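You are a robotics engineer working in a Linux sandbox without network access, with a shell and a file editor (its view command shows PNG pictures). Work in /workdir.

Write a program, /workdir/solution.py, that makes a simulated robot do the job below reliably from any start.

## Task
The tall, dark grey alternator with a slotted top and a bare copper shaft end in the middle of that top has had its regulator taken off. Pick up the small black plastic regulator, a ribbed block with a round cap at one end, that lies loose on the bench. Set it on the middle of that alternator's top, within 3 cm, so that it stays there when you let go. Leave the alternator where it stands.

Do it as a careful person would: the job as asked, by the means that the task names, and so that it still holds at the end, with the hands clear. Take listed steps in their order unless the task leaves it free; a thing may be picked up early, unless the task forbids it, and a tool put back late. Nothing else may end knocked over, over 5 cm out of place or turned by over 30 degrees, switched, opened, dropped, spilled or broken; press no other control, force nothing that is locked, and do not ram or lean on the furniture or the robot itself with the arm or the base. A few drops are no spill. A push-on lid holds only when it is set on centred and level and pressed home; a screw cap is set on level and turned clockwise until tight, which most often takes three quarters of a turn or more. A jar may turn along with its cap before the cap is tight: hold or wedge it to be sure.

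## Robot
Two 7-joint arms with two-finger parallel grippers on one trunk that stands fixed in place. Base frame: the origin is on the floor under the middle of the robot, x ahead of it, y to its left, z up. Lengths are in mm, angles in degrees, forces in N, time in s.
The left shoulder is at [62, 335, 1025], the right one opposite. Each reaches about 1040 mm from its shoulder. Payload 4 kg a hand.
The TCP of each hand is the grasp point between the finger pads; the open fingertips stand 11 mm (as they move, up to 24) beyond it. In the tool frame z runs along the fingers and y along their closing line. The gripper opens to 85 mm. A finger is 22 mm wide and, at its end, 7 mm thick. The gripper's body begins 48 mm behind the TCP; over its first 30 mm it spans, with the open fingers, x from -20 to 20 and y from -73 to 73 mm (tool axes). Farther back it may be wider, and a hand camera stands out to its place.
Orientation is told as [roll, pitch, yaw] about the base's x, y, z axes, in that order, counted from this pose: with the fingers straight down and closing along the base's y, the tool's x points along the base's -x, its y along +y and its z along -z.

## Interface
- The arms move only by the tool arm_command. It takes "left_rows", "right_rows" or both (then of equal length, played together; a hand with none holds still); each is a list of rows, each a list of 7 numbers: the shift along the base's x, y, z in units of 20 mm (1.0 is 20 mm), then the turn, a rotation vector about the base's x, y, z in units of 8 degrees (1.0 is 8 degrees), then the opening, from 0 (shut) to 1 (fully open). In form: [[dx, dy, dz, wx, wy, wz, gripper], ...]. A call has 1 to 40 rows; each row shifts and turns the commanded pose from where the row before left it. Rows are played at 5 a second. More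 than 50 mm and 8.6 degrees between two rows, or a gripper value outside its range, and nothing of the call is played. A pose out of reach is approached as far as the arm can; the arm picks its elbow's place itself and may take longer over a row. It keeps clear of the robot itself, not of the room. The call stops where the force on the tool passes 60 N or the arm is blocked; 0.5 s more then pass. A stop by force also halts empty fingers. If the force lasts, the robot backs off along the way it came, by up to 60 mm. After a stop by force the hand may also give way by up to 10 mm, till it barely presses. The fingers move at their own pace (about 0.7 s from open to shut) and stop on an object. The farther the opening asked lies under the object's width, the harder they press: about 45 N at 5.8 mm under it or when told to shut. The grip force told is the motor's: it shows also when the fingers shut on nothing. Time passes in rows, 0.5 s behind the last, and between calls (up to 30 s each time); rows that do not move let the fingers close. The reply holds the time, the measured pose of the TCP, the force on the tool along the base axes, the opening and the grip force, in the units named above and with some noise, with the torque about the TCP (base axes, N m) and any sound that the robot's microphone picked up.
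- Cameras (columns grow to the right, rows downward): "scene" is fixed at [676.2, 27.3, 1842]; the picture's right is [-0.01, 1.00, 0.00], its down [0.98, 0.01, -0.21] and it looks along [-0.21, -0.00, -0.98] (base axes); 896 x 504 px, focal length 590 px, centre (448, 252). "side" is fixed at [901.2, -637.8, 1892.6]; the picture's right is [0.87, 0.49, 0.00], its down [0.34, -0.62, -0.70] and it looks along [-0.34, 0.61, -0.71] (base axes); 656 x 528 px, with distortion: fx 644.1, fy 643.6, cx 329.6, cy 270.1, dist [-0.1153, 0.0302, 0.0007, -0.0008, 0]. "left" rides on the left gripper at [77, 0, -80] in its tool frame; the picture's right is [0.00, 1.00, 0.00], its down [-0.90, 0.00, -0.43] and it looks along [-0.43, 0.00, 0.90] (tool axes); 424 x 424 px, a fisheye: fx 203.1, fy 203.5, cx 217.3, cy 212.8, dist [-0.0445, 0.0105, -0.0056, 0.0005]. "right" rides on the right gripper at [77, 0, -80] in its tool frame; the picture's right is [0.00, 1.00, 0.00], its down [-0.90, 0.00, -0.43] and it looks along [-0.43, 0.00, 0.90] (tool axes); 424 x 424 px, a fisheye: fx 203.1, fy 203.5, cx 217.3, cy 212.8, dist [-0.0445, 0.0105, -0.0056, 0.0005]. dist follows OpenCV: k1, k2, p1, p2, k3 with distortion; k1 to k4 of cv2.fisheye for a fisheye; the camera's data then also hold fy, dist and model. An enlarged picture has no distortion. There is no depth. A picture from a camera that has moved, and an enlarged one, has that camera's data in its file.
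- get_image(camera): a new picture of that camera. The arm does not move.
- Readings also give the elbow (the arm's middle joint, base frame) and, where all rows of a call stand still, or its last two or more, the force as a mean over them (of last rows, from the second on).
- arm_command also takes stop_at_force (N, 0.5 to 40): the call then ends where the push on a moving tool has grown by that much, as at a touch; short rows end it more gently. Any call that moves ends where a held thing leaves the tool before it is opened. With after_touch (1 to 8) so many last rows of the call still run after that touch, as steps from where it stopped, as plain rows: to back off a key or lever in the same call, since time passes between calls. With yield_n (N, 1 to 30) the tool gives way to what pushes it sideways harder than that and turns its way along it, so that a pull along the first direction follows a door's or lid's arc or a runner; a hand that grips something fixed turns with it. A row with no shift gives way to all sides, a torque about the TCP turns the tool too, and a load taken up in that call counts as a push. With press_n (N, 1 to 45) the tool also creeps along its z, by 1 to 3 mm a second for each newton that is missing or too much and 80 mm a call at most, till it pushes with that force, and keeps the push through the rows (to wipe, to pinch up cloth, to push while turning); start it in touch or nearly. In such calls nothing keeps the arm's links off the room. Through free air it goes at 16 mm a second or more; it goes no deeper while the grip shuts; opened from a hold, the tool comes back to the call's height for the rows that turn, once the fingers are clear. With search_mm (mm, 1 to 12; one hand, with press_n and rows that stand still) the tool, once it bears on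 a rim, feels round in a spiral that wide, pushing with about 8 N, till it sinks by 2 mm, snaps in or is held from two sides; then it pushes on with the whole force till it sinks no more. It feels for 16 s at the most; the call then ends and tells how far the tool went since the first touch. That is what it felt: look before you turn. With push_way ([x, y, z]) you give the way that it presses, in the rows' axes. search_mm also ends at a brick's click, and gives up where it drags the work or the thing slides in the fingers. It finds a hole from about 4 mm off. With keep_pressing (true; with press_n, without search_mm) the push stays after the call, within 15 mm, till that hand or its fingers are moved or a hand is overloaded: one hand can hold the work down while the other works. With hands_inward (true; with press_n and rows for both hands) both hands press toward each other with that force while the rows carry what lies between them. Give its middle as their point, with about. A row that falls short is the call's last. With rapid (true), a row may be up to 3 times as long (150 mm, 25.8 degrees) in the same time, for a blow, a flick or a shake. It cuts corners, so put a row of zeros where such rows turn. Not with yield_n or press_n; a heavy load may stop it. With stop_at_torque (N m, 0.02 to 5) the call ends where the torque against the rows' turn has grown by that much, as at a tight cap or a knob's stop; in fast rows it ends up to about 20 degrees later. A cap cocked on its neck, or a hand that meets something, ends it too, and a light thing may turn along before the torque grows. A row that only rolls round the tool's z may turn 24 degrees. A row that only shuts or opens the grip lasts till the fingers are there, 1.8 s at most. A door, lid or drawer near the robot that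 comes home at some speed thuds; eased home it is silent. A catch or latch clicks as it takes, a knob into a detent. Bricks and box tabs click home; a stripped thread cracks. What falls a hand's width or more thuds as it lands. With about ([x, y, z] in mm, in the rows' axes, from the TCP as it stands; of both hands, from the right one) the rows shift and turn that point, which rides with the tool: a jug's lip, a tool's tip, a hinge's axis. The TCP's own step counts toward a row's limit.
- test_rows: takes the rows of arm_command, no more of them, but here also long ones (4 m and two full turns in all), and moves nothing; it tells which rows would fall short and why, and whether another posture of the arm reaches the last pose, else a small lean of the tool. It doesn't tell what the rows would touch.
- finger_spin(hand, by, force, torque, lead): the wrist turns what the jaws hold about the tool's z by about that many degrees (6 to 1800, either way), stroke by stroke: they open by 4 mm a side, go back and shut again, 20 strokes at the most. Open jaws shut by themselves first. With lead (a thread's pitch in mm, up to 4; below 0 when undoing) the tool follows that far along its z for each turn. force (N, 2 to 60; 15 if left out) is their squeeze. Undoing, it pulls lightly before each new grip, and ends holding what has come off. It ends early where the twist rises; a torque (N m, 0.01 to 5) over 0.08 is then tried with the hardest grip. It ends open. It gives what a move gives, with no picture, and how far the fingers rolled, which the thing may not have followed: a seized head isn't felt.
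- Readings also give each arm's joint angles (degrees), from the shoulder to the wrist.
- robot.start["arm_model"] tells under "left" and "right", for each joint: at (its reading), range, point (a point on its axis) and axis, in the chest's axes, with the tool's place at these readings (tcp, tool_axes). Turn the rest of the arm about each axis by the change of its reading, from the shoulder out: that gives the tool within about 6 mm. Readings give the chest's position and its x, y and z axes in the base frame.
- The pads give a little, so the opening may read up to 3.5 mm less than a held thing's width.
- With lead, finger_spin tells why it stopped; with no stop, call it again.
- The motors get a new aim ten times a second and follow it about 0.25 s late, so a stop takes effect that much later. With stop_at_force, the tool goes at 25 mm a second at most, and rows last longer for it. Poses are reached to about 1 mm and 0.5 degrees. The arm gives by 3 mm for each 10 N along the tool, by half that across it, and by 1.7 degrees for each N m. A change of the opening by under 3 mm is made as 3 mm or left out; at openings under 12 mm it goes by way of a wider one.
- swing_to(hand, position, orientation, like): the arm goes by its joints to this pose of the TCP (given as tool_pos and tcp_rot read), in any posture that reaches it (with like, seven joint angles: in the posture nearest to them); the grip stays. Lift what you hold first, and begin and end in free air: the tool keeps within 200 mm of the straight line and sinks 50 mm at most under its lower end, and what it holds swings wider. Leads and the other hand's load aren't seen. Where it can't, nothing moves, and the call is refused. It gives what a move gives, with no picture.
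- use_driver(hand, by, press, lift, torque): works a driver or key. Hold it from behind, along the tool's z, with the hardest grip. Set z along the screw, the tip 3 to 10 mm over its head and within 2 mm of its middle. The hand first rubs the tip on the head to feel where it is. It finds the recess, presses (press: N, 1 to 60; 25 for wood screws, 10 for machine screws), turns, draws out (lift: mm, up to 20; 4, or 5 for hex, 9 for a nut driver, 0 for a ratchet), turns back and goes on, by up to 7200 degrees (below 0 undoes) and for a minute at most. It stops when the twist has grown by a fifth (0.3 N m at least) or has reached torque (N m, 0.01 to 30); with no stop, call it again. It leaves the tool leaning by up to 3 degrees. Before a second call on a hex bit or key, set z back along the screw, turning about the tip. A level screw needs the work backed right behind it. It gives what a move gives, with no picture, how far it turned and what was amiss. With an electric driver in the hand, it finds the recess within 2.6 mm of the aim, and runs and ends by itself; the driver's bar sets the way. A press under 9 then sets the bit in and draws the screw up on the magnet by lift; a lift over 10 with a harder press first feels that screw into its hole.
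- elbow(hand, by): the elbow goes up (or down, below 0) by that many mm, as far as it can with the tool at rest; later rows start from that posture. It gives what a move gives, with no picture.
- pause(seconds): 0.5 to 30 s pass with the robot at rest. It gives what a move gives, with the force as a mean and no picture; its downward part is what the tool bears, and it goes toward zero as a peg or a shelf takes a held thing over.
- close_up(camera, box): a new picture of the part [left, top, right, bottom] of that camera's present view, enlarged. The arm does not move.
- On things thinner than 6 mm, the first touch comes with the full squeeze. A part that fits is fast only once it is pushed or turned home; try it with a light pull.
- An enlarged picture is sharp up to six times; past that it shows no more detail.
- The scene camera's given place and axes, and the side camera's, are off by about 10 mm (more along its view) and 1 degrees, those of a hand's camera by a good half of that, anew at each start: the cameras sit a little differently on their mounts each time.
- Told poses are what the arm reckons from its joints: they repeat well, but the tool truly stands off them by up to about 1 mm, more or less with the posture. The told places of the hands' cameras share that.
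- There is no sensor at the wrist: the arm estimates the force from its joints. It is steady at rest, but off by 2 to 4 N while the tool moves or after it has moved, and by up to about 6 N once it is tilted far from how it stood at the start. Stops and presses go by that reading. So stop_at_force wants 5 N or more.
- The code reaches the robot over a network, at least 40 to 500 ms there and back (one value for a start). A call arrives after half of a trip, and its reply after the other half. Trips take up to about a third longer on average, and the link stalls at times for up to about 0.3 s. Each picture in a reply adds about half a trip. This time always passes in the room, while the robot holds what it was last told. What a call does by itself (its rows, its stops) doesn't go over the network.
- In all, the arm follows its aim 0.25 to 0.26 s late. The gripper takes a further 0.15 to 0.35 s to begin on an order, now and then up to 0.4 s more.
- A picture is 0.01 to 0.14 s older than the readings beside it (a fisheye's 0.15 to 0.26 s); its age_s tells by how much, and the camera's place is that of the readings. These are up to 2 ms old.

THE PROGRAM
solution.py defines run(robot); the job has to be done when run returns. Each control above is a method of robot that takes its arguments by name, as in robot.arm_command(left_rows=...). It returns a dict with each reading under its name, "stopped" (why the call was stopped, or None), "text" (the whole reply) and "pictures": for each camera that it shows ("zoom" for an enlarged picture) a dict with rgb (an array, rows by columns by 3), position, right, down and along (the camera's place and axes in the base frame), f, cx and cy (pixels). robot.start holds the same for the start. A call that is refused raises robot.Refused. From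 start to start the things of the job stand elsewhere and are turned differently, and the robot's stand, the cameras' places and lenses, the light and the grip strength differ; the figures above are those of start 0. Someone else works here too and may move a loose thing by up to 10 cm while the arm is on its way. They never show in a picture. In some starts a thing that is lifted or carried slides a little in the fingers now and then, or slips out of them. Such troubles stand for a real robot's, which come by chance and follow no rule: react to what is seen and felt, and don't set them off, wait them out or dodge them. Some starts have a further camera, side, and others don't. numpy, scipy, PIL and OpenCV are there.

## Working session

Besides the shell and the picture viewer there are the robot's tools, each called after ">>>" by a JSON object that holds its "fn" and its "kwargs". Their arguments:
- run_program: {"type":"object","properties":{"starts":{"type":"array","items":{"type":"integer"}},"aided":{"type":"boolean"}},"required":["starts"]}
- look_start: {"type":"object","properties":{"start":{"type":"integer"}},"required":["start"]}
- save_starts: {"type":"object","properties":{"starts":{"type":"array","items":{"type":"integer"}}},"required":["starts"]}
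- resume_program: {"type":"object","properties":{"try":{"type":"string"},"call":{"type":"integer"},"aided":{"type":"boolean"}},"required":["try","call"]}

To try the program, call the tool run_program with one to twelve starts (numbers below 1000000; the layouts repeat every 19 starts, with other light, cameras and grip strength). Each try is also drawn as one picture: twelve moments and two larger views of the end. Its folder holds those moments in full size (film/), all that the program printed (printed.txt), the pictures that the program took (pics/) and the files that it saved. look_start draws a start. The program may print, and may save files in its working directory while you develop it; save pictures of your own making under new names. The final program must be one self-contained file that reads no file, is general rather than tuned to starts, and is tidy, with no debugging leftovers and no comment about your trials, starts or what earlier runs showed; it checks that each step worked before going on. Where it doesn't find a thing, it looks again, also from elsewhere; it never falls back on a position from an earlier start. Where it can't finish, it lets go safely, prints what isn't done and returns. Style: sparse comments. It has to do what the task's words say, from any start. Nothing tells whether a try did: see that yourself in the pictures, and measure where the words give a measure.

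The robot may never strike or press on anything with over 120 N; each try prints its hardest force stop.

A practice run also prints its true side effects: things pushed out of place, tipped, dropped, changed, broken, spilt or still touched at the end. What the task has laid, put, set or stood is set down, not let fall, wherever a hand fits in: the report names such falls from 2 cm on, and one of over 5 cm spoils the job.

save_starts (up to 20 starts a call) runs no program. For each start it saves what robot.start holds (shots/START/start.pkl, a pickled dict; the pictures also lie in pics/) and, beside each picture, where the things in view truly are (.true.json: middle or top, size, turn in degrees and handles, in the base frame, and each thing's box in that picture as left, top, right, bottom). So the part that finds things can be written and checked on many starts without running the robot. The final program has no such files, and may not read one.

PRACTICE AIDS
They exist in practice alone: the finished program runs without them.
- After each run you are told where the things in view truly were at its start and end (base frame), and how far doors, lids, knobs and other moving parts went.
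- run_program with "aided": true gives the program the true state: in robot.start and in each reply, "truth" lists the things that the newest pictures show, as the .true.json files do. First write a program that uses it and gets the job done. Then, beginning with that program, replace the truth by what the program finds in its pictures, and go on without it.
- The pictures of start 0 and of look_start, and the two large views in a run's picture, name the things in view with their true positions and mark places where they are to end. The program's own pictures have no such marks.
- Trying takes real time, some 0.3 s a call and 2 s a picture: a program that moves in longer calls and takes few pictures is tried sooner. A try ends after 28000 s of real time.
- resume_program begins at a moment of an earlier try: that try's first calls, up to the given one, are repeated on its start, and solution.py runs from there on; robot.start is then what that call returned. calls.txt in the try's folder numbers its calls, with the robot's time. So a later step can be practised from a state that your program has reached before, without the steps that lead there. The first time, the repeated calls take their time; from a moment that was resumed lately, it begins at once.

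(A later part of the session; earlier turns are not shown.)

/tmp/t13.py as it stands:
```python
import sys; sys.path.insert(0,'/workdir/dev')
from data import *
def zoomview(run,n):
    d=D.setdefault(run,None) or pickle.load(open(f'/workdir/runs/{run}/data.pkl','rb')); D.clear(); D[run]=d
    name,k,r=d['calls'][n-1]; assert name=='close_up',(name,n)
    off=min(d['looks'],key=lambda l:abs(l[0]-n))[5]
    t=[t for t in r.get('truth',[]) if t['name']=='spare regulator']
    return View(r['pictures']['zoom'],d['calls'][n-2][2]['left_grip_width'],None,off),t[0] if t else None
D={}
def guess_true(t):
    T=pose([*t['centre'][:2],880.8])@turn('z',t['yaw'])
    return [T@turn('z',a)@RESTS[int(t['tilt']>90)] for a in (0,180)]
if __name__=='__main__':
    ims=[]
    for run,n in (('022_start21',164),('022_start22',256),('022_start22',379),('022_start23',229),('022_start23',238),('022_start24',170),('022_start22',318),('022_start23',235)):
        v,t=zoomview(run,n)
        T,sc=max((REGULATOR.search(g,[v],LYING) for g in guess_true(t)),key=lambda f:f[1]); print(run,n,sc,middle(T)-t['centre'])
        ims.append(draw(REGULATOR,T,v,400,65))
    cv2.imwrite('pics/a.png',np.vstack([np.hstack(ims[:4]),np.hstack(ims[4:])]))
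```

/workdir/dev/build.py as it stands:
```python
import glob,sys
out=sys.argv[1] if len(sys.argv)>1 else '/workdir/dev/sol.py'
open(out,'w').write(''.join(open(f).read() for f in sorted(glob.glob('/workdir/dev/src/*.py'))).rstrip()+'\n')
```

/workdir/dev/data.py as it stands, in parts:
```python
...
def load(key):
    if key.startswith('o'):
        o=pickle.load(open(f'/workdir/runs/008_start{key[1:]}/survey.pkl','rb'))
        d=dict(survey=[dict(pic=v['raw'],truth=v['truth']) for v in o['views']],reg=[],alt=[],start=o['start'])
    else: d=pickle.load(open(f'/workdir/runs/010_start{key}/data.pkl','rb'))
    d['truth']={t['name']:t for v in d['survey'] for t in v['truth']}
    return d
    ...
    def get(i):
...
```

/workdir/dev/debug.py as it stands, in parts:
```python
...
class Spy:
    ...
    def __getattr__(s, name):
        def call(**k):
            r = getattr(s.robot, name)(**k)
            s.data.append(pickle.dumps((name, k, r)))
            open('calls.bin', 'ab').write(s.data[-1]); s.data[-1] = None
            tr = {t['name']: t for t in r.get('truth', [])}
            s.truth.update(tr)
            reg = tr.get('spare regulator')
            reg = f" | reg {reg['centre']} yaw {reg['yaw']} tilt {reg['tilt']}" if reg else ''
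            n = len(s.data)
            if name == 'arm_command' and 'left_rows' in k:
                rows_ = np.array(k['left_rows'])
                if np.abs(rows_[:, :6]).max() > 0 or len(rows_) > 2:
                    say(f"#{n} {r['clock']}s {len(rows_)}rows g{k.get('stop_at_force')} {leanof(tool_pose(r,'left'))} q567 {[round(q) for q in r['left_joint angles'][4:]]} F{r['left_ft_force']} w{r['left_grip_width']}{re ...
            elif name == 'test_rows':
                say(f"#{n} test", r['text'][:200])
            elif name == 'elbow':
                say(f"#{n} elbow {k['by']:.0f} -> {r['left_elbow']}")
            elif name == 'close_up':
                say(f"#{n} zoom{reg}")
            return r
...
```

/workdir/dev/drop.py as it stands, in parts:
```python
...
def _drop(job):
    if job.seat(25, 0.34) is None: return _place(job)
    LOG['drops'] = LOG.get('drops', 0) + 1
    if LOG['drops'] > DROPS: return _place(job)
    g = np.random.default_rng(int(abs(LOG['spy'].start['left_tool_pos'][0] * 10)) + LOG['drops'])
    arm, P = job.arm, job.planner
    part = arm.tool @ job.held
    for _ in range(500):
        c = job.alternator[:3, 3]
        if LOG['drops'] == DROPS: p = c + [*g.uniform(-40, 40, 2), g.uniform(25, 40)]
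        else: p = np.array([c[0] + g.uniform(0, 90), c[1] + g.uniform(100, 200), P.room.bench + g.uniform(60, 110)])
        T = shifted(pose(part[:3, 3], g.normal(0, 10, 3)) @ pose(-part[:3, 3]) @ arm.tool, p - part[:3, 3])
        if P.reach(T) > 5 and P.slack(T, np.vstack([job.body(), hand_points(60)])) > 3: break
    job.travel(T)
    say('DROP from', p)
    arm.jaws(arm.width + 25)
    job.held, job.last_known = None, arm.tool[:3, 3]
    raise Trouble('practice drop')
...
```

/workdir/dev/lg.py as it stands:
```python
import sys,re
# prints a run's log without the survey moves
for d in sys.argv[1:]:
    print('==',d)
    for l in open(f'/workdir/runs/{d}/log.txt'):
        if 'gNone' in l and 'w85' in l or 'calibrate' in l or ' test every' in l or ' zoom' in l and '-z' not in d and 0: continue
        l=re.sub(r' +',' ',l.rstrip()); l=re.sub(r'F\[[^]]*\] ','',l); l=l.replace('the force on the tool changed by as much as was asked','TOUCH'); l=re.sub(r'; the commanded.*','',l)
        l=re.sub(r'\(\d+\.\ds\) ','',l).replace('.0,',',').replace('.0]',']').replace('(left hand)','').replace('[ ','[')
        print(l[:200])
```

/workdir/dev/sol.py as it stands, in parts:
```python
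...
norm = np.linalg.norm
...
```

>>> {"fn": "run_program", "kwargs": {"starts": [62,66,69,70,71,72], "aided": true}}

```text
start 62: the program ran to its end; ended at 199 s after 79 calls; force stops 0; side effects: none; picture: runs/029_start62/film.png
truly, at the start (base frame, mm): spare regulator middle [744.0, 110.0, 894.0], turned -162.0 degrees; dirty alternator middle [725.0, -58.0, 956.0], turned -78.0 degrees; red test probe middle [634.0, 51.0, 885.0], turned -22.0 degrees; red test lead middle [601.0, 85.0, 831.0]; black test probe middle [669.0, -11.0, 885.0], turned -26.0 degrees
truly, at the end (base frame, mm): spare regulator middle [731.0, -57.0, 1037.0], turned -86.0 degrees; dirty alternator middle [725.0, -58.0, 956.0], turned -78.0 degrees; cordless impact wrench middle [869.0, 43.0, 1013.0], turned 105.0 degrees; wrench socket middle [837.0, 163.0, 1070.0], turned to 0.0 degrees (shut 0.0, open 360.0); black test probe middle [669.0, -11.0, 885.0], turned -26.0 degrees; red test probe middle [634.0, 51.0, 885.0], turned -22.0 degrees; vented cover middle [839.0, -105.0, 891.0], turned -82.0 degrees; battery release button middle [861.0, 74.0, 914.0], slid to -0.0 (shut 0.0, open 2.0); small nut middle [854.0, -40.0, 882.0], turned -90.0 degrees; red test lead middle [601.0, 85.0, 831.0]; wrench battery middle [874.0, 26.0, 901.0], turned 105.0 degrees; multimeter dial middle [753.0, 212.0, 915.0], turned to 0.0 degrees (shut -100.0, open 100.0); black test lead middle [601.0, 54.0, 806.0]; digital multimeter middle [762.0, 213.0, 901.0], turned -86.0 degrees; yellow hold button middle [778.0, 234.0, 912.0], slid to -0.0 (shut 0.0, open 2.0); hand impact driver middle [709.0, -314.0, 895.0], turned -75.0 degrees
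truly, parts that move: wrench trigger slides from 0 (shut) to 7 (open) mm: -0 at the start, -0 to -0 on the way, -0 at the end; wrench socket turns from 0 (shut) to 360 (open) degrees: 0 at the start, 0 to 0 on the way, 0 at the end; battery release button slides from 0 (shut) to 2 (open) mm: -0 at the start, -0 to -0 on the way, -0 at the end; multimeter dial turns from -100 (shut) to 100 (open) degrees: 0 at the start, 0 to 0 on the way, 0 at the end; yellow hold button slides from 0 (shut) to 2 (open) mm: -0 at the start, -0 to -0 on the way, -0 at the end; red spray button slides from 0 (shut) to 2 (open) mm: -0 at the start, -0 to -0 on the way, -0 at the end; red tin lid turns from 0 (shut) to 180 (open) degrees: 180 at the start, 180 to 180 on the way, 180 at the end
Done: the regulator rests on the alternator, 5 mm from the middle.

start 66: the program ran to its end; ended at 207 s after 77 calls; force stops 0; side effects: none; picture: runs/029_start66/film.png
truly, at the start (base frame, mm): spare regulator middle [713.0, 80.0, 894.0], turned -85.0 degrees; dirty alternator middle [675.0, -58.0, 956.0], turned -78.0 degrees; red test probe middle [584.0, 51.0, 885.0], turned -22.0 degrees; red test lead middle [551.0, 85.0, 831.0]; black test probe middle [619.0, -11.0, 885.0], turned -26.0 degrees; cross bit middle [613.0, 310.0, 890.0], turned -103.0 degrees; cross bit middle [613.0, 324.0, 890.0], turned -105.0 degrees; red tool tin middle [621.0, 312.0, 892.0], turned -19.0 degrees; black test lead middle [551.0, 54.0, 806.0]; flat bit middle [652.0, 296.0, 890.0], turned -114.0 degrees; hand impact driver middle [659.0, -314.0, 895.0], turned -75.0 degrees
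truly, at the end (base frame, mm): spare regulator middle [680.0, -57.0, 1037.0], turned -85.0 degrees; dirty alternator middle [675.0, -58.0, 956.0], turned -78.0 degrees; cordless impact wrench middle [819.0, 43.0, 1013.0], turned 105.0 degrees; wrench socket middle [787.0, 163.0, 1070.0], turned to 0.0 degrees (shut 0.0, open 360.0); black test probe middle [619.0, -11.0, 885.0], turned -26.0 degrees; red test probe middle [584.0, 51.0, 885.0], turned -22.0 degrees; vented cover middle [789.0, -105.0, 891.0], turned -82.0 degrees; battery release button middle [811.0, 74.0, 914.0], slid to -0.0 (shut 0.0, open 2.0); wrench battery middle [824.0, 26.0, 901.0], turned 105.0 degrees; small nut middle [804.0, -40.0, 882.0], turned -90.0 degrees; multimeter dial middle [703.0, 212.0, 915.0], turned to 0.0 degrees (shut -100.0, open 100.0); red test lead middle [551.0, 85.0, 831.0]; digital multimeter middle [712.0, 213.0, 901.0], turned -86.0 degrees; yellow hold button middle [728.0, 234.0, 912.0], slid to -0.0 (shut 0.0, open 2.0); claw rotor middle [951.0, -43.0, 944.0], turned -120.0 degrees; black test lead middle [551.0, 54.0, 806.0]
truly, parts that move: wrench trigger slides from 0 (shut) to 7 (open) mm: -0 at the start, -0 to -0 on the way, -0 at the end; wrench socket turns from 0 (shut) to 360 (open) degrees: 0 at the start, 0 to 0 on the way, 0 at the end; battery release button slides from 0 (shut) to 2 (open) mm: -0 at the start, -0 to -0 on the way, -0 at the end; multimeter dial turns from -100 (shut) to 100 (open) degrees: 0 at the start, 0 to 0 on the way, 0 at the end; yellow hold button slides from 0 (shut) to 2 (open) mm: -0 at the start, -0 to -0 on the way, -0 at the end; red spray button slides from 0 (shut) to 2 (open) mm: -0 at the start, -0 to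 -0 on the way, -0 at the end; red tin lid turns from 0 (shut) to 180 (open) degrees: 180 at the start, 180 to 180 on the way, 180 at the end
Done: the regulator rests on the alternator, 5 mm from the middle.

start 69: the program ran to its end; ended at 216 s after 78 calls; force stops 0; side effects: none; picture: runs/029_start69/film.png
truly, at the start (base frame, mm): spare regulator middle [691.0, 60.0, 894.0], turned 10.0 degrees; dirty alternator middle [675.0, -108.0, 956.0], turned -78.0 degrees; red test probe middle [584.0, 1.0, 885.0], turned -22.0 degrees; black test probe middle [619.0, -61.0, 885.0], turned -26.0 degrees; red test lead middle [551.0, 35.0, 831.0]; cross bit middle [613.0, 260.0, 890.0], turned -103.0 degrees; cross bit middle [613.0, 274.0, 890.0], turned -105.0 degrees; red tool tin middle [621.0, 262.0, 892.0], turned -19.0 degrees; wrench socket middle [787.0, 113.0, 1070.0], turned to 0.0 degrees (shut 0.0, open 360.0)
truly, at the end (base frame, mm): spare regulator middle [677.0, -106.0, 1037.0], turned 71.0 degrees; dirty alternator middle [675.0, -108.0, 956.0], turned -78.0 degrees; wrench socket middle [787.0, 113.0, 1070.0], turned to 0.0 degrees (shut 0.0, open 360.0); cordless impact wrench middle [819.0, -7.0, 1013.0], turned 105.0 degrees; black test probe middle [619.0, -61.0, 885.0], turned -26.0 degrees; red test probe middle [584.0, 1.0, 885.0], turned -22.0 degrees; multimeter dial middle [703.0, 162.0, 915.0], turned to 0.0 degrees (shut -100.0, open 100.0); wrench battery middle [824.0, -24.0, 901.0], turned 105.0 degrees; vented cover middle [789.0, -155.0, 891.0], turned -82.0 degrees; small nut middle [804.0, -90.0, 882.0], turned -90.0 degrees; digital multimeter middle [712.0, 163.0, 901.0], turned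 -86.0 degrees; red test lead middle [551.0, 35.0, 831.0]; red spray button middle [777.0, 334.0, 1079.0], slid to -0.0 (shut 0.0, open 2.0); black test lead middle [551.0, 4.0, 806.0]; claw rotor middle [951.0, -93.0, 944.0], turned -120.0 degrees; flat bit middle [652.0, 246.0, 890.0], turned -114.0 degrees
truly, parts that move: wrench socket turns from 0 (shut) to 360 (open) degrees: 0 at the start, 0 to 0 on the way, 0 at the end; wrench trigger slides from 0 (shut) to 7 (open) mm: -0 at the start, -0 to -0 on the way, -0 at the end; multimeter dial turns from -100 (shut) to 100 (open) degrees: 0 at the start, 0 to 0 on the way, 0 at the end; red spray button slides from 0 (shut) to 2 (open) mm: -0 at the start, -0 to -0 on the way, -0 at the end; red tin lid turns from 0 (shut) to 180 (open) degrees: 180 at the start, 180 to 180 on the way, 180 at the end; battery release button slides from 0 (shut) to 2 (open) mm: -0 at the start, -0 to -0 on the way, -0 at the end
Done: the regulator rests on the alternator, 2 mm from the middle.

start 70: the program ran to its end; ended at 364 s after 134 calls; force stops 0; side effects: none; picture: runs/029_start70/film.png
truly, at the start (base frame, mm): spare regulator middle [758.0, 86.0, 894.0], turned 179.0 degrees; dirty alternator middle [725.0, -58.0, 956.0], turned -78.0 degrees; red test probe middle [634.0, 51.0, 885.0], turned -22.0 degrees; red test lead middle [601.0, 85.0, 831.0]; black test probe middle [669.0, -11.0, 885.0], turned -26.0 degrees
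truly, at the end (base frame, mm): spare regulator middle [734.0, -63.0, 1037.0], turned -144.0 degrees; dirty alternator middle [725.0, -58.0, 956.0], turned -78.0 degrees; cordless impact wrench middle [869.0, 43.0, 1013.0], turned 105.0 degrees; wrench socket middle [837.0, 163.0, 1070.0], turned to 0.0 degrees (shut 0.0, open 360.0); black test probe middle [669.0, -11.0, 885.0], turned -26.0 degrees; red test probe middle [634.0, 51.0, 885.0], turned -22.0 degrees; vented cover middle [839.0, -105.0, 891.0], turned -82.0 degrees; battery release button middle [861.0, 74.0, 914.0], slid to -0.0 (shut 0.0, open 2.0); small nut middle [854.0, -40.0, 882.0], turned -90.0 degrees; red test lead middle [601.0, 85.0, 831.0]; wrench battery middle [874.0, 26.0, 901.0], turned 105.0 degrees; multimeter dial middle [753.0, 212.0, 915.0], turned to 0.0 degrees (shut -100.0, open 100.0); black test lead middle [601.0, 54.0, 806.0]; digital multimeter middle [762.0, 213.0, 901.0], turned -86.0 degrees; yellow hold button middle [778.0, 234.0, 912.0], slid to -0.0 (shut 0.0, open 2.0); hand impact driver middle [709.0, -314.0, 895.0], turned -75.0 degrees
truly, parts that move: wrench trigger slides from 0 (shut) to 7 (open) mm: -0 at the start, -0 to -0 on the way, -0 at the end; wrench socket turns from 0 (shut) to 360 (open) degrees: 0 at the start, 0 to 0 on the way, 0 at the end; battery release button slides from 0 (shut) to 2 (open) mm: -0 at the start, -0 to -0 on the way, -0 at the end; multimeter dial turns from -100 (shut) to 100 (open) degrees: 0 at the start, 0 to 0 on the way, 0 at the end; yellow hold button slides from 0 (shut) to 2 (open) mm: -0 at the start, -0 to -0 on the way, -0 at the end; red spray button slides from 0 (shut) to 2 (open) mm: -0 at the start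, -0 to -0 on the way, -0 at the end; red tin lid turns from 0 (shut) to 180 (open) degrees: 180 at the start, 180 to 180 on the way, 180 at the end
Not yet: the regulator is no longer where it was.
Done: the regulator rests on the alternator, 8 mm from the middle.

start 71: the program ran to its end; ended at 212 s after 78 calls; force stops 0; side effects: none; picture: runs/029_start71/film.png
truly, at the start (base frame, mm): spare regulator middle [879.0, 138.0, 894.0], turned 180.0 degrees; dirty alternator middle [725.0, -108.0, 956.0], turned -78.0 degrees; red test probe middle [634.0, 1.0, 885.0], turned -22.0 degrees; black test probe middle [669.0, -61.0, 885.0], turned -26.0 degrees; cross bit middle [663.0, 260.0, 890.0], turned -103.0 degrees
truly, at the end (base frame, mm): spare regulator middle [731.0, -107.0, 1037.0], turned -134.0 degrees; dirty alternator middle [725.0, -108.0, 956.0], turned -78.0 degrees; wrench socket middle [837.0, 113.0, 1070.0], turned to 0.0 degrees (shut 0.0, open 360.0); cordless impact wrench middle [869.0, -7.0, 1013.0], turned 105.0 degrees; wrench trigger middle [866.0, 4.0, 1020.0], slid to -0.0 (shut 0.0, open 7.0); red test probe middle [634.0, 1.0, 885.0], turned -22.0 degrees; black test probe middle [669.0, -61.0, 885.0], turned -26.0 degrees; multimeter dial middle [751.0, 162.0, 915.0], turned to -0.0 degrees (shut -100.0, open 100.0); red test lead middle [601.0, 35.0, 831.0]; digital multimeter middle [761.0, 163.0, 901.0], turned -87.0 degrees; wrench battery middle [874.0, -24.0, 901.0], turned 105.0 degrees; vented cover middle [839.0, -155.0, 891.0], turned -82.0 degrees; small nut middle [854.0, -90.0, 882.0], turned -90.0 degrees; black test lead middle [601.0, 4.0, 806.0]; flat bit middle [702.0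, 246.0, 890.0], turned -114.0 degrees; cross bit middle [663.0, 260.0, 890.0], turned -103.0 degrees
truly, parts that move: wrench socket turns from 0 (shut) to 360 (open) degrees: 0 at the start, 0 to 0 on the way, 0 at the end; multimeter dial turns from -100 (shut) to 100 (open) degrees: 0 at the start, 0 to 0 on the way, -0 at the end; red spray button slides from 0 (shut) to 2 (open) mm: -0 at the start, -0 to -0 on the way, -0 at the end; wrench trigger slides from 0 (shut) to 7 (open) mm: -0 at the start, -0 to -0 on the way, -0 at the end; red tin lid turns from 0 (shut) to 180 (open) degrees: 180 at the start, 180 to 180 on the way, 180 at the end; battery release button slides from 0 (shut) to 2 (open) mm: -0 at the start, -0 to -0 on the way, -0 at the end
Done: the regulator rests on the alternator, 5 mm from the middle.

start 72: the program ran to its end; ended at 950 s after 374 calls; force stops 0; side effects: none; picture: runs/029_start72/film.png
truly, at the start (base frame, mm): spare regulator middle [663.0, 164.0, 894.0], turned -94.0 degrees; dirty alternator middle [625.0, -8.0, 956.0], turned -78.0 degrees; red test probe middle [534.0, 101.0, 885.0], turned -22.0 degrees; red test lead middle [502.0, 135.0, 831.0]; black test probe middle [569.0, 39.0, 885.0], turned -26.0 degrees; cross bit middle [563.0, 360.0, 890.0], turned -103.0 degrees; black test lead middle [502.0, 104.0, 806.0]; wrench socket middle [737.0, 213.0, 1070.0], turned to 0.0 degrees (shut 0.0, open 360.0); red tool tin middle [571.0, 362.0, 892.0], turned -19.0 degrees; cross bit middle [563.0, 374.0, 890.0], turned -105.0 degrees; multimeter dial middle [653.0, 262.0, 915.0], turned to 0.0 degrees (shut -100.0, open 100.0); hand impact driver middle [609.0, -264.0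, 895.0], turned -75.0 degrees; flat bit middle [602.0, 346.0, 890.0], turned -114.0 degrees; flat bit middle [601.0, 357.0, 890.0], turned -117.0 degrees; digital multimeter middle [662.0, 263.0, 901.0], turned -86.0 degrees
truly, at the end (base frame, mm): spare regulator middle [741.0, 187.0, 894.0], turned -114.0 degrees; dirty alternator middle [625.0, -8.0, 956.0], turned -78.0 degrees; multimeter dial middle [680.0, 247.0, 915.0], turned to -0.0 degrees (shut -100.0, open 100.0); digital multimeter middle [689.0, 247.0, 901.0], turned -90.0 degrees; wrench socket middle [737.0, 213.0, 1070.0], turned to 0.0 degrees (shut 0.0, open 360.0); battery release button middle [761.0, 124.0, 914.0], slid to -0.0 (shut 0.0, open 2.0); cordless impact wrench middle [770.0, 93.0, 1013.0], turned 105.0 degrees; wrench battery middle [774.0, 76.0, 901.0], turned 105.0 degrees; flat bit middle [602.0, 346.0, 890.0], turned -114.0 degrees; flat bit middle [601.0, 357.0, 890.0], turned -117.0 degrees; penetrating oil can middle [747.0, 423.0, 974.0], turned -111.0 degrees; red tool tin middle [571.0, 362.0, 892.0], turned -19.0 degrees; cross bit middle [563.0, 360.0, 890.0], turned -103.0 degrees; cross bit middle [563.0, 374.0, 890.0], turned -105.0 degrees; red test probe middle [534.0, 101.0, 885.0], turned -22.0 degrees; small nut middle [754.0, 10.0, 882.0], turned -90.0 degrees
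truly, parts that move: wrench socket turns from 0 (shut) to 360 (open) degrees: 0 at the start, 0 to 0 on the way, 0 at the end; multimeter dial turns from -100 (shut) to 100 (open) degrees: 0 at the start, 0 to 0 on the way, -0 at the end; wrench trigger slides from 0 (shut) to 7 (open) mm: -0 at the start, -0 to -0 on the way, -0 at the end; red spray button slides from 0 (shut) to 2 (open) mm: -0 at the start, -0 to -0 on the way, -0 at the end; red tin lid turns from 0 (shut) to 180 (open) degrees: 180 at the start, 180 to 180 on the way, 180 at the end; battery release button slides from 0 (shut) to 2 (open) mm: -0 at the start, -0 to -0 on the way, -0 at the end; yellow hold button slides from 0 (shut) to 2 (open) mm: -0 at the start, -0 to -0 on the way, -0 at the end
Not yet: the regulator is no longer where it was.
Not yet: the hand was stopped on its way.
Not yet: the hand was stopped on its way.
Not yet: the hand was stopped on its way.
Not yet: the hand was stopped on its way.
Not yet: the hand was stopped on its way.
Not done: the regulator is not known to rest on the middle of the alternator.
```

```bash
cd /workdir; python3 dev/lg.py 029_start72 | sed -n '/no longer/,$p' | grep -E "likely|identify|picks|^ w|>>|stopped|fit_reg.* 1v|g10|route.*left -" | cut -c1-185 | head -70; grep stopped runs/029_start72/log.txt | grep -o "F\[[^]]*\]"
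```

```text
>> Not yet: the regulator is no longer where it was.
 likely_places [747. 189.2 893.8]/0
 identify #103 2 views score 0.81 0.64 [746.8 189.1 895.5] tilt 0 true [[749, 189, 894], -99, 0]
 picks 4
 w42 [724.3 187.1 907.2] lean 60 az 196 flip roll -145 slack -4.7
 w42 [728.7 191.6 910.6] lean 33 az 176 low roll 158 slack -0.9
 w42 [725. 187. 906.9] lean 60 az 197 flip roll -144 slack -5.2
 fit_regulator #112 1v score 2.03 err [-2.5 -1.1 -1.1] tilt 0/0 yaw -99/-99.0
#113 280.4s 4rows g10 [724.3 186. 906.9] lean 60 az 197 flip q567 [111, 29, -152] w64.2 | reg [749, 189, 894] yaw -99.0 tilt 0
 fit_regulator #115 1v score 1.92 err [-2.4 -1.2 -1. ] tilt 0/0 yaw -99/-99.0
 route 51 poses left -16.6
#118 293.9s 15rows g15 [709.7 190.6 940. ] lean 60 az 197 flip q567 [108, 28, -148] w0.0 | reg [741, 188, 894] yaw -115.0 tilt 0 stopped in row 3 : the held thing left the tool
>> Not yet: the hand was stopped on its way.
 likely_places [738.8 187.4 891.4]/168 [476.3 594.9 892.5]/168
 identify #171 2 views score 0.78 0.60 [738.8 188.4 894.9] tilt 0 true [[741, 188, 894], -115, 0]
 picks 4
 w42 [725.4 193.5 910.5] lean 28 az 153 low roll -144 slack -2.6
 w42 [724.5 193.9 910.8] lean 28 az 153 low roll -144 slack -2.7
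 w42 [722.5 196.9 909.4] lean 49 az 142 flip roll 122 slack -5.1
 route 88 poses left -0.4
 fit_regulator #181 1v score 1.93 err [0.5 -0.1 0.2] tilt 0/0 yaw -115/-115.0
#182 460.2s 4rows g10 [721.9 197.5 929.2] lean 29 az 154 low q567 [-37, 39, -129] w64.2 | reg [741, 188, 894] yaw -115.0 tilt 0 stopped in row 4 : TOUCH
>> Not yet: the hand was stopped on its way.
 likely_places [738.9 188.3 893.3]/0 [460.8 613. 889.2]/168
 identify #239 2 views score 0.63 0.52 [739.4 187.8 893.9] tilt 0 true [[741, 188, 894], -115, 0]
 picks 4
 w42 [726.4 193. 909.4] lean 29 az 149 low roll -138 slack -3.2
 w42 [726. 193.1 909.4] lean 29 az 149 low roll -136 slack -3.2
 w42 [723.5 196.6 907.7] lean 50 az 140 flip roll 123 slack -5.7
 route 36 poses left -1.5
 fit_regulator #246 1v score 1.67 err [0.7 -0.5 -0.6] tilt 0/0 yaw -115/-115.0
#247 626.1s 4rows g10 [723.3 197.1 929.9] lean 30 az 151 low q567 [-33, 37, -130] w64.2 | reg [741, 188, 894] yaw -115.0 tilt 0 stopped in row 4 : TOUCH
>> Not yet: the hand was stopped on its way.
 likely_places [738.1 188.1 895.7]/0
 identify #301 2 views score 0.77 0.61 [738.4 188.5 895. ] tilt 0 true [[741, 188, 894], -115, 0]
 picks 4
 w42 [722.5 198.7 908.8] lean 50 az 134 flip roll 122 slack -6.0
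 w42 [726.7 192.5 911.3] lean 31 az 146 low roll -127 slack -3.9
 w42 [722.3 198.9 908.5] lean 50 az 135 flip roll 120 slack -6.9
 route 41 poses left -0.4
 fit_regulator #309 1v score 2.04 err [-3.2 1.1 -0.4] tilt 0/0 yaw -115/-115.0
#310 784.1s 4rows g10 [714.4 209.6 927.7] lean 51 az 135 flip q567 [-74, 29, 119] w64.2 | reg [741, 188, 894] yaw -115.0 tilt 0 stopped in row 4 : TOUCH
>> Not yet: the hand was stopped on its way.
 likely_places [737.9 188.6 890.9]/167
 identify #364 2 views score 0.61 0.60 [739.2 188. 893.6] tilt 0 true [[741, 188, 894], -115, 0]
 picks 4
 w42 [728.5 191.6 909.5] lean 29 az 143 low roll -125 slack -5.5
 w42 [728.4 191.8 909.8] lean 29 az 143 low roll -126 slack -5.9
 w42 [723.7 197.3 907.6] lean 49 az 135 flip roll 119 slack -6.3
 route 44 poses left -4.4
 fit_regulator #371 1v score 1.42 err [1.1 -0.8 -0.1] tilt 0/0 yaw -114/-115.0
#372 945.7s 4rows g10 [724.3 198.8 929.1] lean 30 az 144 low q567 [-56, 50, -106] w64.2 | reg [741, 187, 894] yaw -114.0 tilt 0 stopped in row 4 : TOUCH
>> Not yet: the hand was stopped on its way.
>> Not done: the regulator is not known to rest on the middle of the alternator.
F[-2.0, -0.5, 1.1]
F[-2.4, 0.7, 1.1]
F[-2.1, 0.5, 3.9]
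F[-3.3, 1.8, 2.3]
F[0.5, 1.3, 1.3]
```

View /workdir/runs/029_start72/film.png

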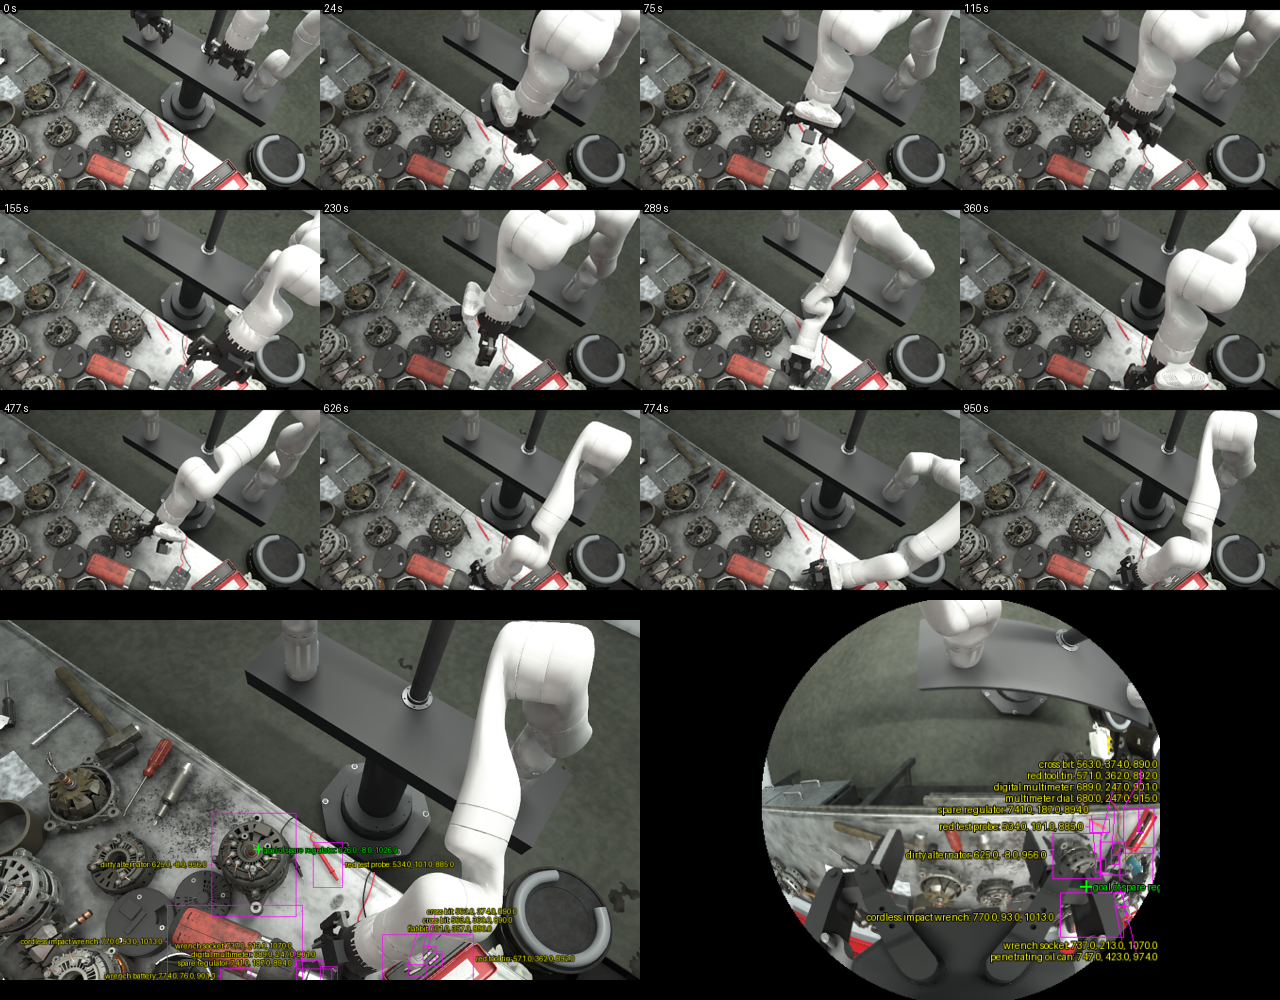

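```bash
cd /workdir; python3 - <<'EOF'
import sys; sys.path.insert(0,'/workdir/dev'); sys.path.insert(0,'/tmp')
from data import *
from t13 import zoomview, D
run='029_start72'
d=pickle.load(open(f'/workdir/runs/{run}/data.pkl','rb')); D[run]=d
last=None
for n,(name,k,r) in enumerate(d['calls'],1):
    for t in r.get('truth',[]):
        if t['name']=='digital multimeter':
            if last is None or norm(np.subtract(t['centre'],last))>1.5: print(n,name,t['centre'],t['yaw'],t.get('size'),r.get('left_tool_pos'),r.get('left_ft_force'))
            last=t['centre']
ims=[]
for n in (103,112,171,181):
    v,t=zoomview(run,n); ims.append(cv2.resize((255*(v.rgb[...,::-1]/255)**0.6).astype('u1'),(380,380)))
cv2.imwrite('pics/a.png',np.hstack(ims))
EOF
python3 dev/lg.py 029_start72 | sed -n '/#103/,/#119/p' | grep -v "fit_reg\|zoom" | cut -c1-150
```

```text
5 arm_command [662.0, 263.0, 901.0] -86.0 [68.0, 129.0, 42.0] [608.3, 68.9, 1214.5] [-2.3, 0.2, 0.9]
116 arm_command [670.0, 257.0, 901.0] -87.0 [68.0, 129.0, 42.0] [725.4, 188.5, 909.6] [-1.4, -1.2, 9.5]
182 arm_command [674.0, 255.0, 901.0] -87.0 [68.0, 129.0, 42.0] [721.9, 197.5, 929.2] [-2.4, 0.7, 1.1]
247 arm_command [679.0, 253.0, 901.0] -88.0 [68.0, 129.0, 42.0] [723.3, 197.1, 929.9] [-2.1, 0.5, 3.9]
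310 arm_command [687.0, 248.0, 901.0] -89.0 [68.0, 129.0, 42.0] [714.4, 209.6, 927.7] [-3.3, 1.8, 2.3]
372 arm_command [690.0, 247.0, 901.0] -90.0 [68.0, 129.0, 42.0] [724.3, 198.8, 929.1] [0.5, 1.3, 1.3]
 identify #103 2 views score 0.81 0.64 [746.8 189.1 895.5] tilt 0 true [[749, 189, 894], -99, 0]
 picks 4
 w42 [724.3 187.1 907.2] lean 60 az 196 flip roll -145 slack -4.7
 w42 [728.7 191.6 910.6] lean 33 az 176 low roll 158 slack -0.9
 w42 [725. 187. 906.9] lean 60 az 197 flip roll -144 slack -5.2
 route 44 poses left 11.5
#105 254.0s 6rows gNone [625.4 205.1 1220. ] lean 19 az 180 flip q567 [-18, 93, -82] w64.2 | reg [749, 189, 894] yaw -99.0 tilt 0
#106 258.8s 15rows g15 [637.1 208.7 1115.5] lean 31 az 209 flip q567 [3, 63, -76] w64.2 | reg [749, 189, 894] yaw -99.0 tilt 0
#107 262.4s 15rows g15 [646.6 211.7 1051.9] lean 47 az 207 flip q567 [22, 34, -79] w64.2 | reg [749, 189, 894] yaw -99.0 tilt 0
#108 elbow 22 -> [180.9, 200.1, 1406.1]
#109 269.9s 14rows g15 [679.2 174.3 934.7] lean 61 az 197 flip q567 [113, 18, -164] w64.2 | reg [749, 189, 894] yaw -99.0 tilt 0
#110 elbow 36 -> [248, 135, 1347.1]
#113 280.4s 4rows g10 [724.3 186. 906.9] lean 60 az 197 flip q567 [111, 29, -152] w64.2 | reg [749, 189, 894] yaw -99.0 tilt 0
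#116 289.1s 6rows gNone [725.4 188.5 909.6] lean 60 az 197 flip q567 [111, 29, -152] w41.4 | reg [749, 191, 894] yaw -101.0 tilt 0
#117 290.0s 1rows g12 [724.9 187.1 913.3] lean 60 az 197 flip q567 [111, 29, -151] w41.4 | reg [748, 189, 898] yaw -101.0 tilt 0
 seat [607.4 -12.6 1055.9] lean 60 az 213 flip
 route 51 poses left -16.6
#118 293.9s 15rows g15 [709.7 190.6 940. ] lean 60 az 197 flip q567 [108, 28, -148] w0.0 | reg [741, 188, 894] yaw -115.0 tilt 0 stopped in row 3 : th
>> Not yet: the hand was stopped on its way.
#119 295.5s 5rows gNone [709.7 190.5 939.8] lean 60 az 197 flip q567 [108, 28, -148] w0.0 | reg [741, 188, 894] yaw -115.0 tilt 0
```

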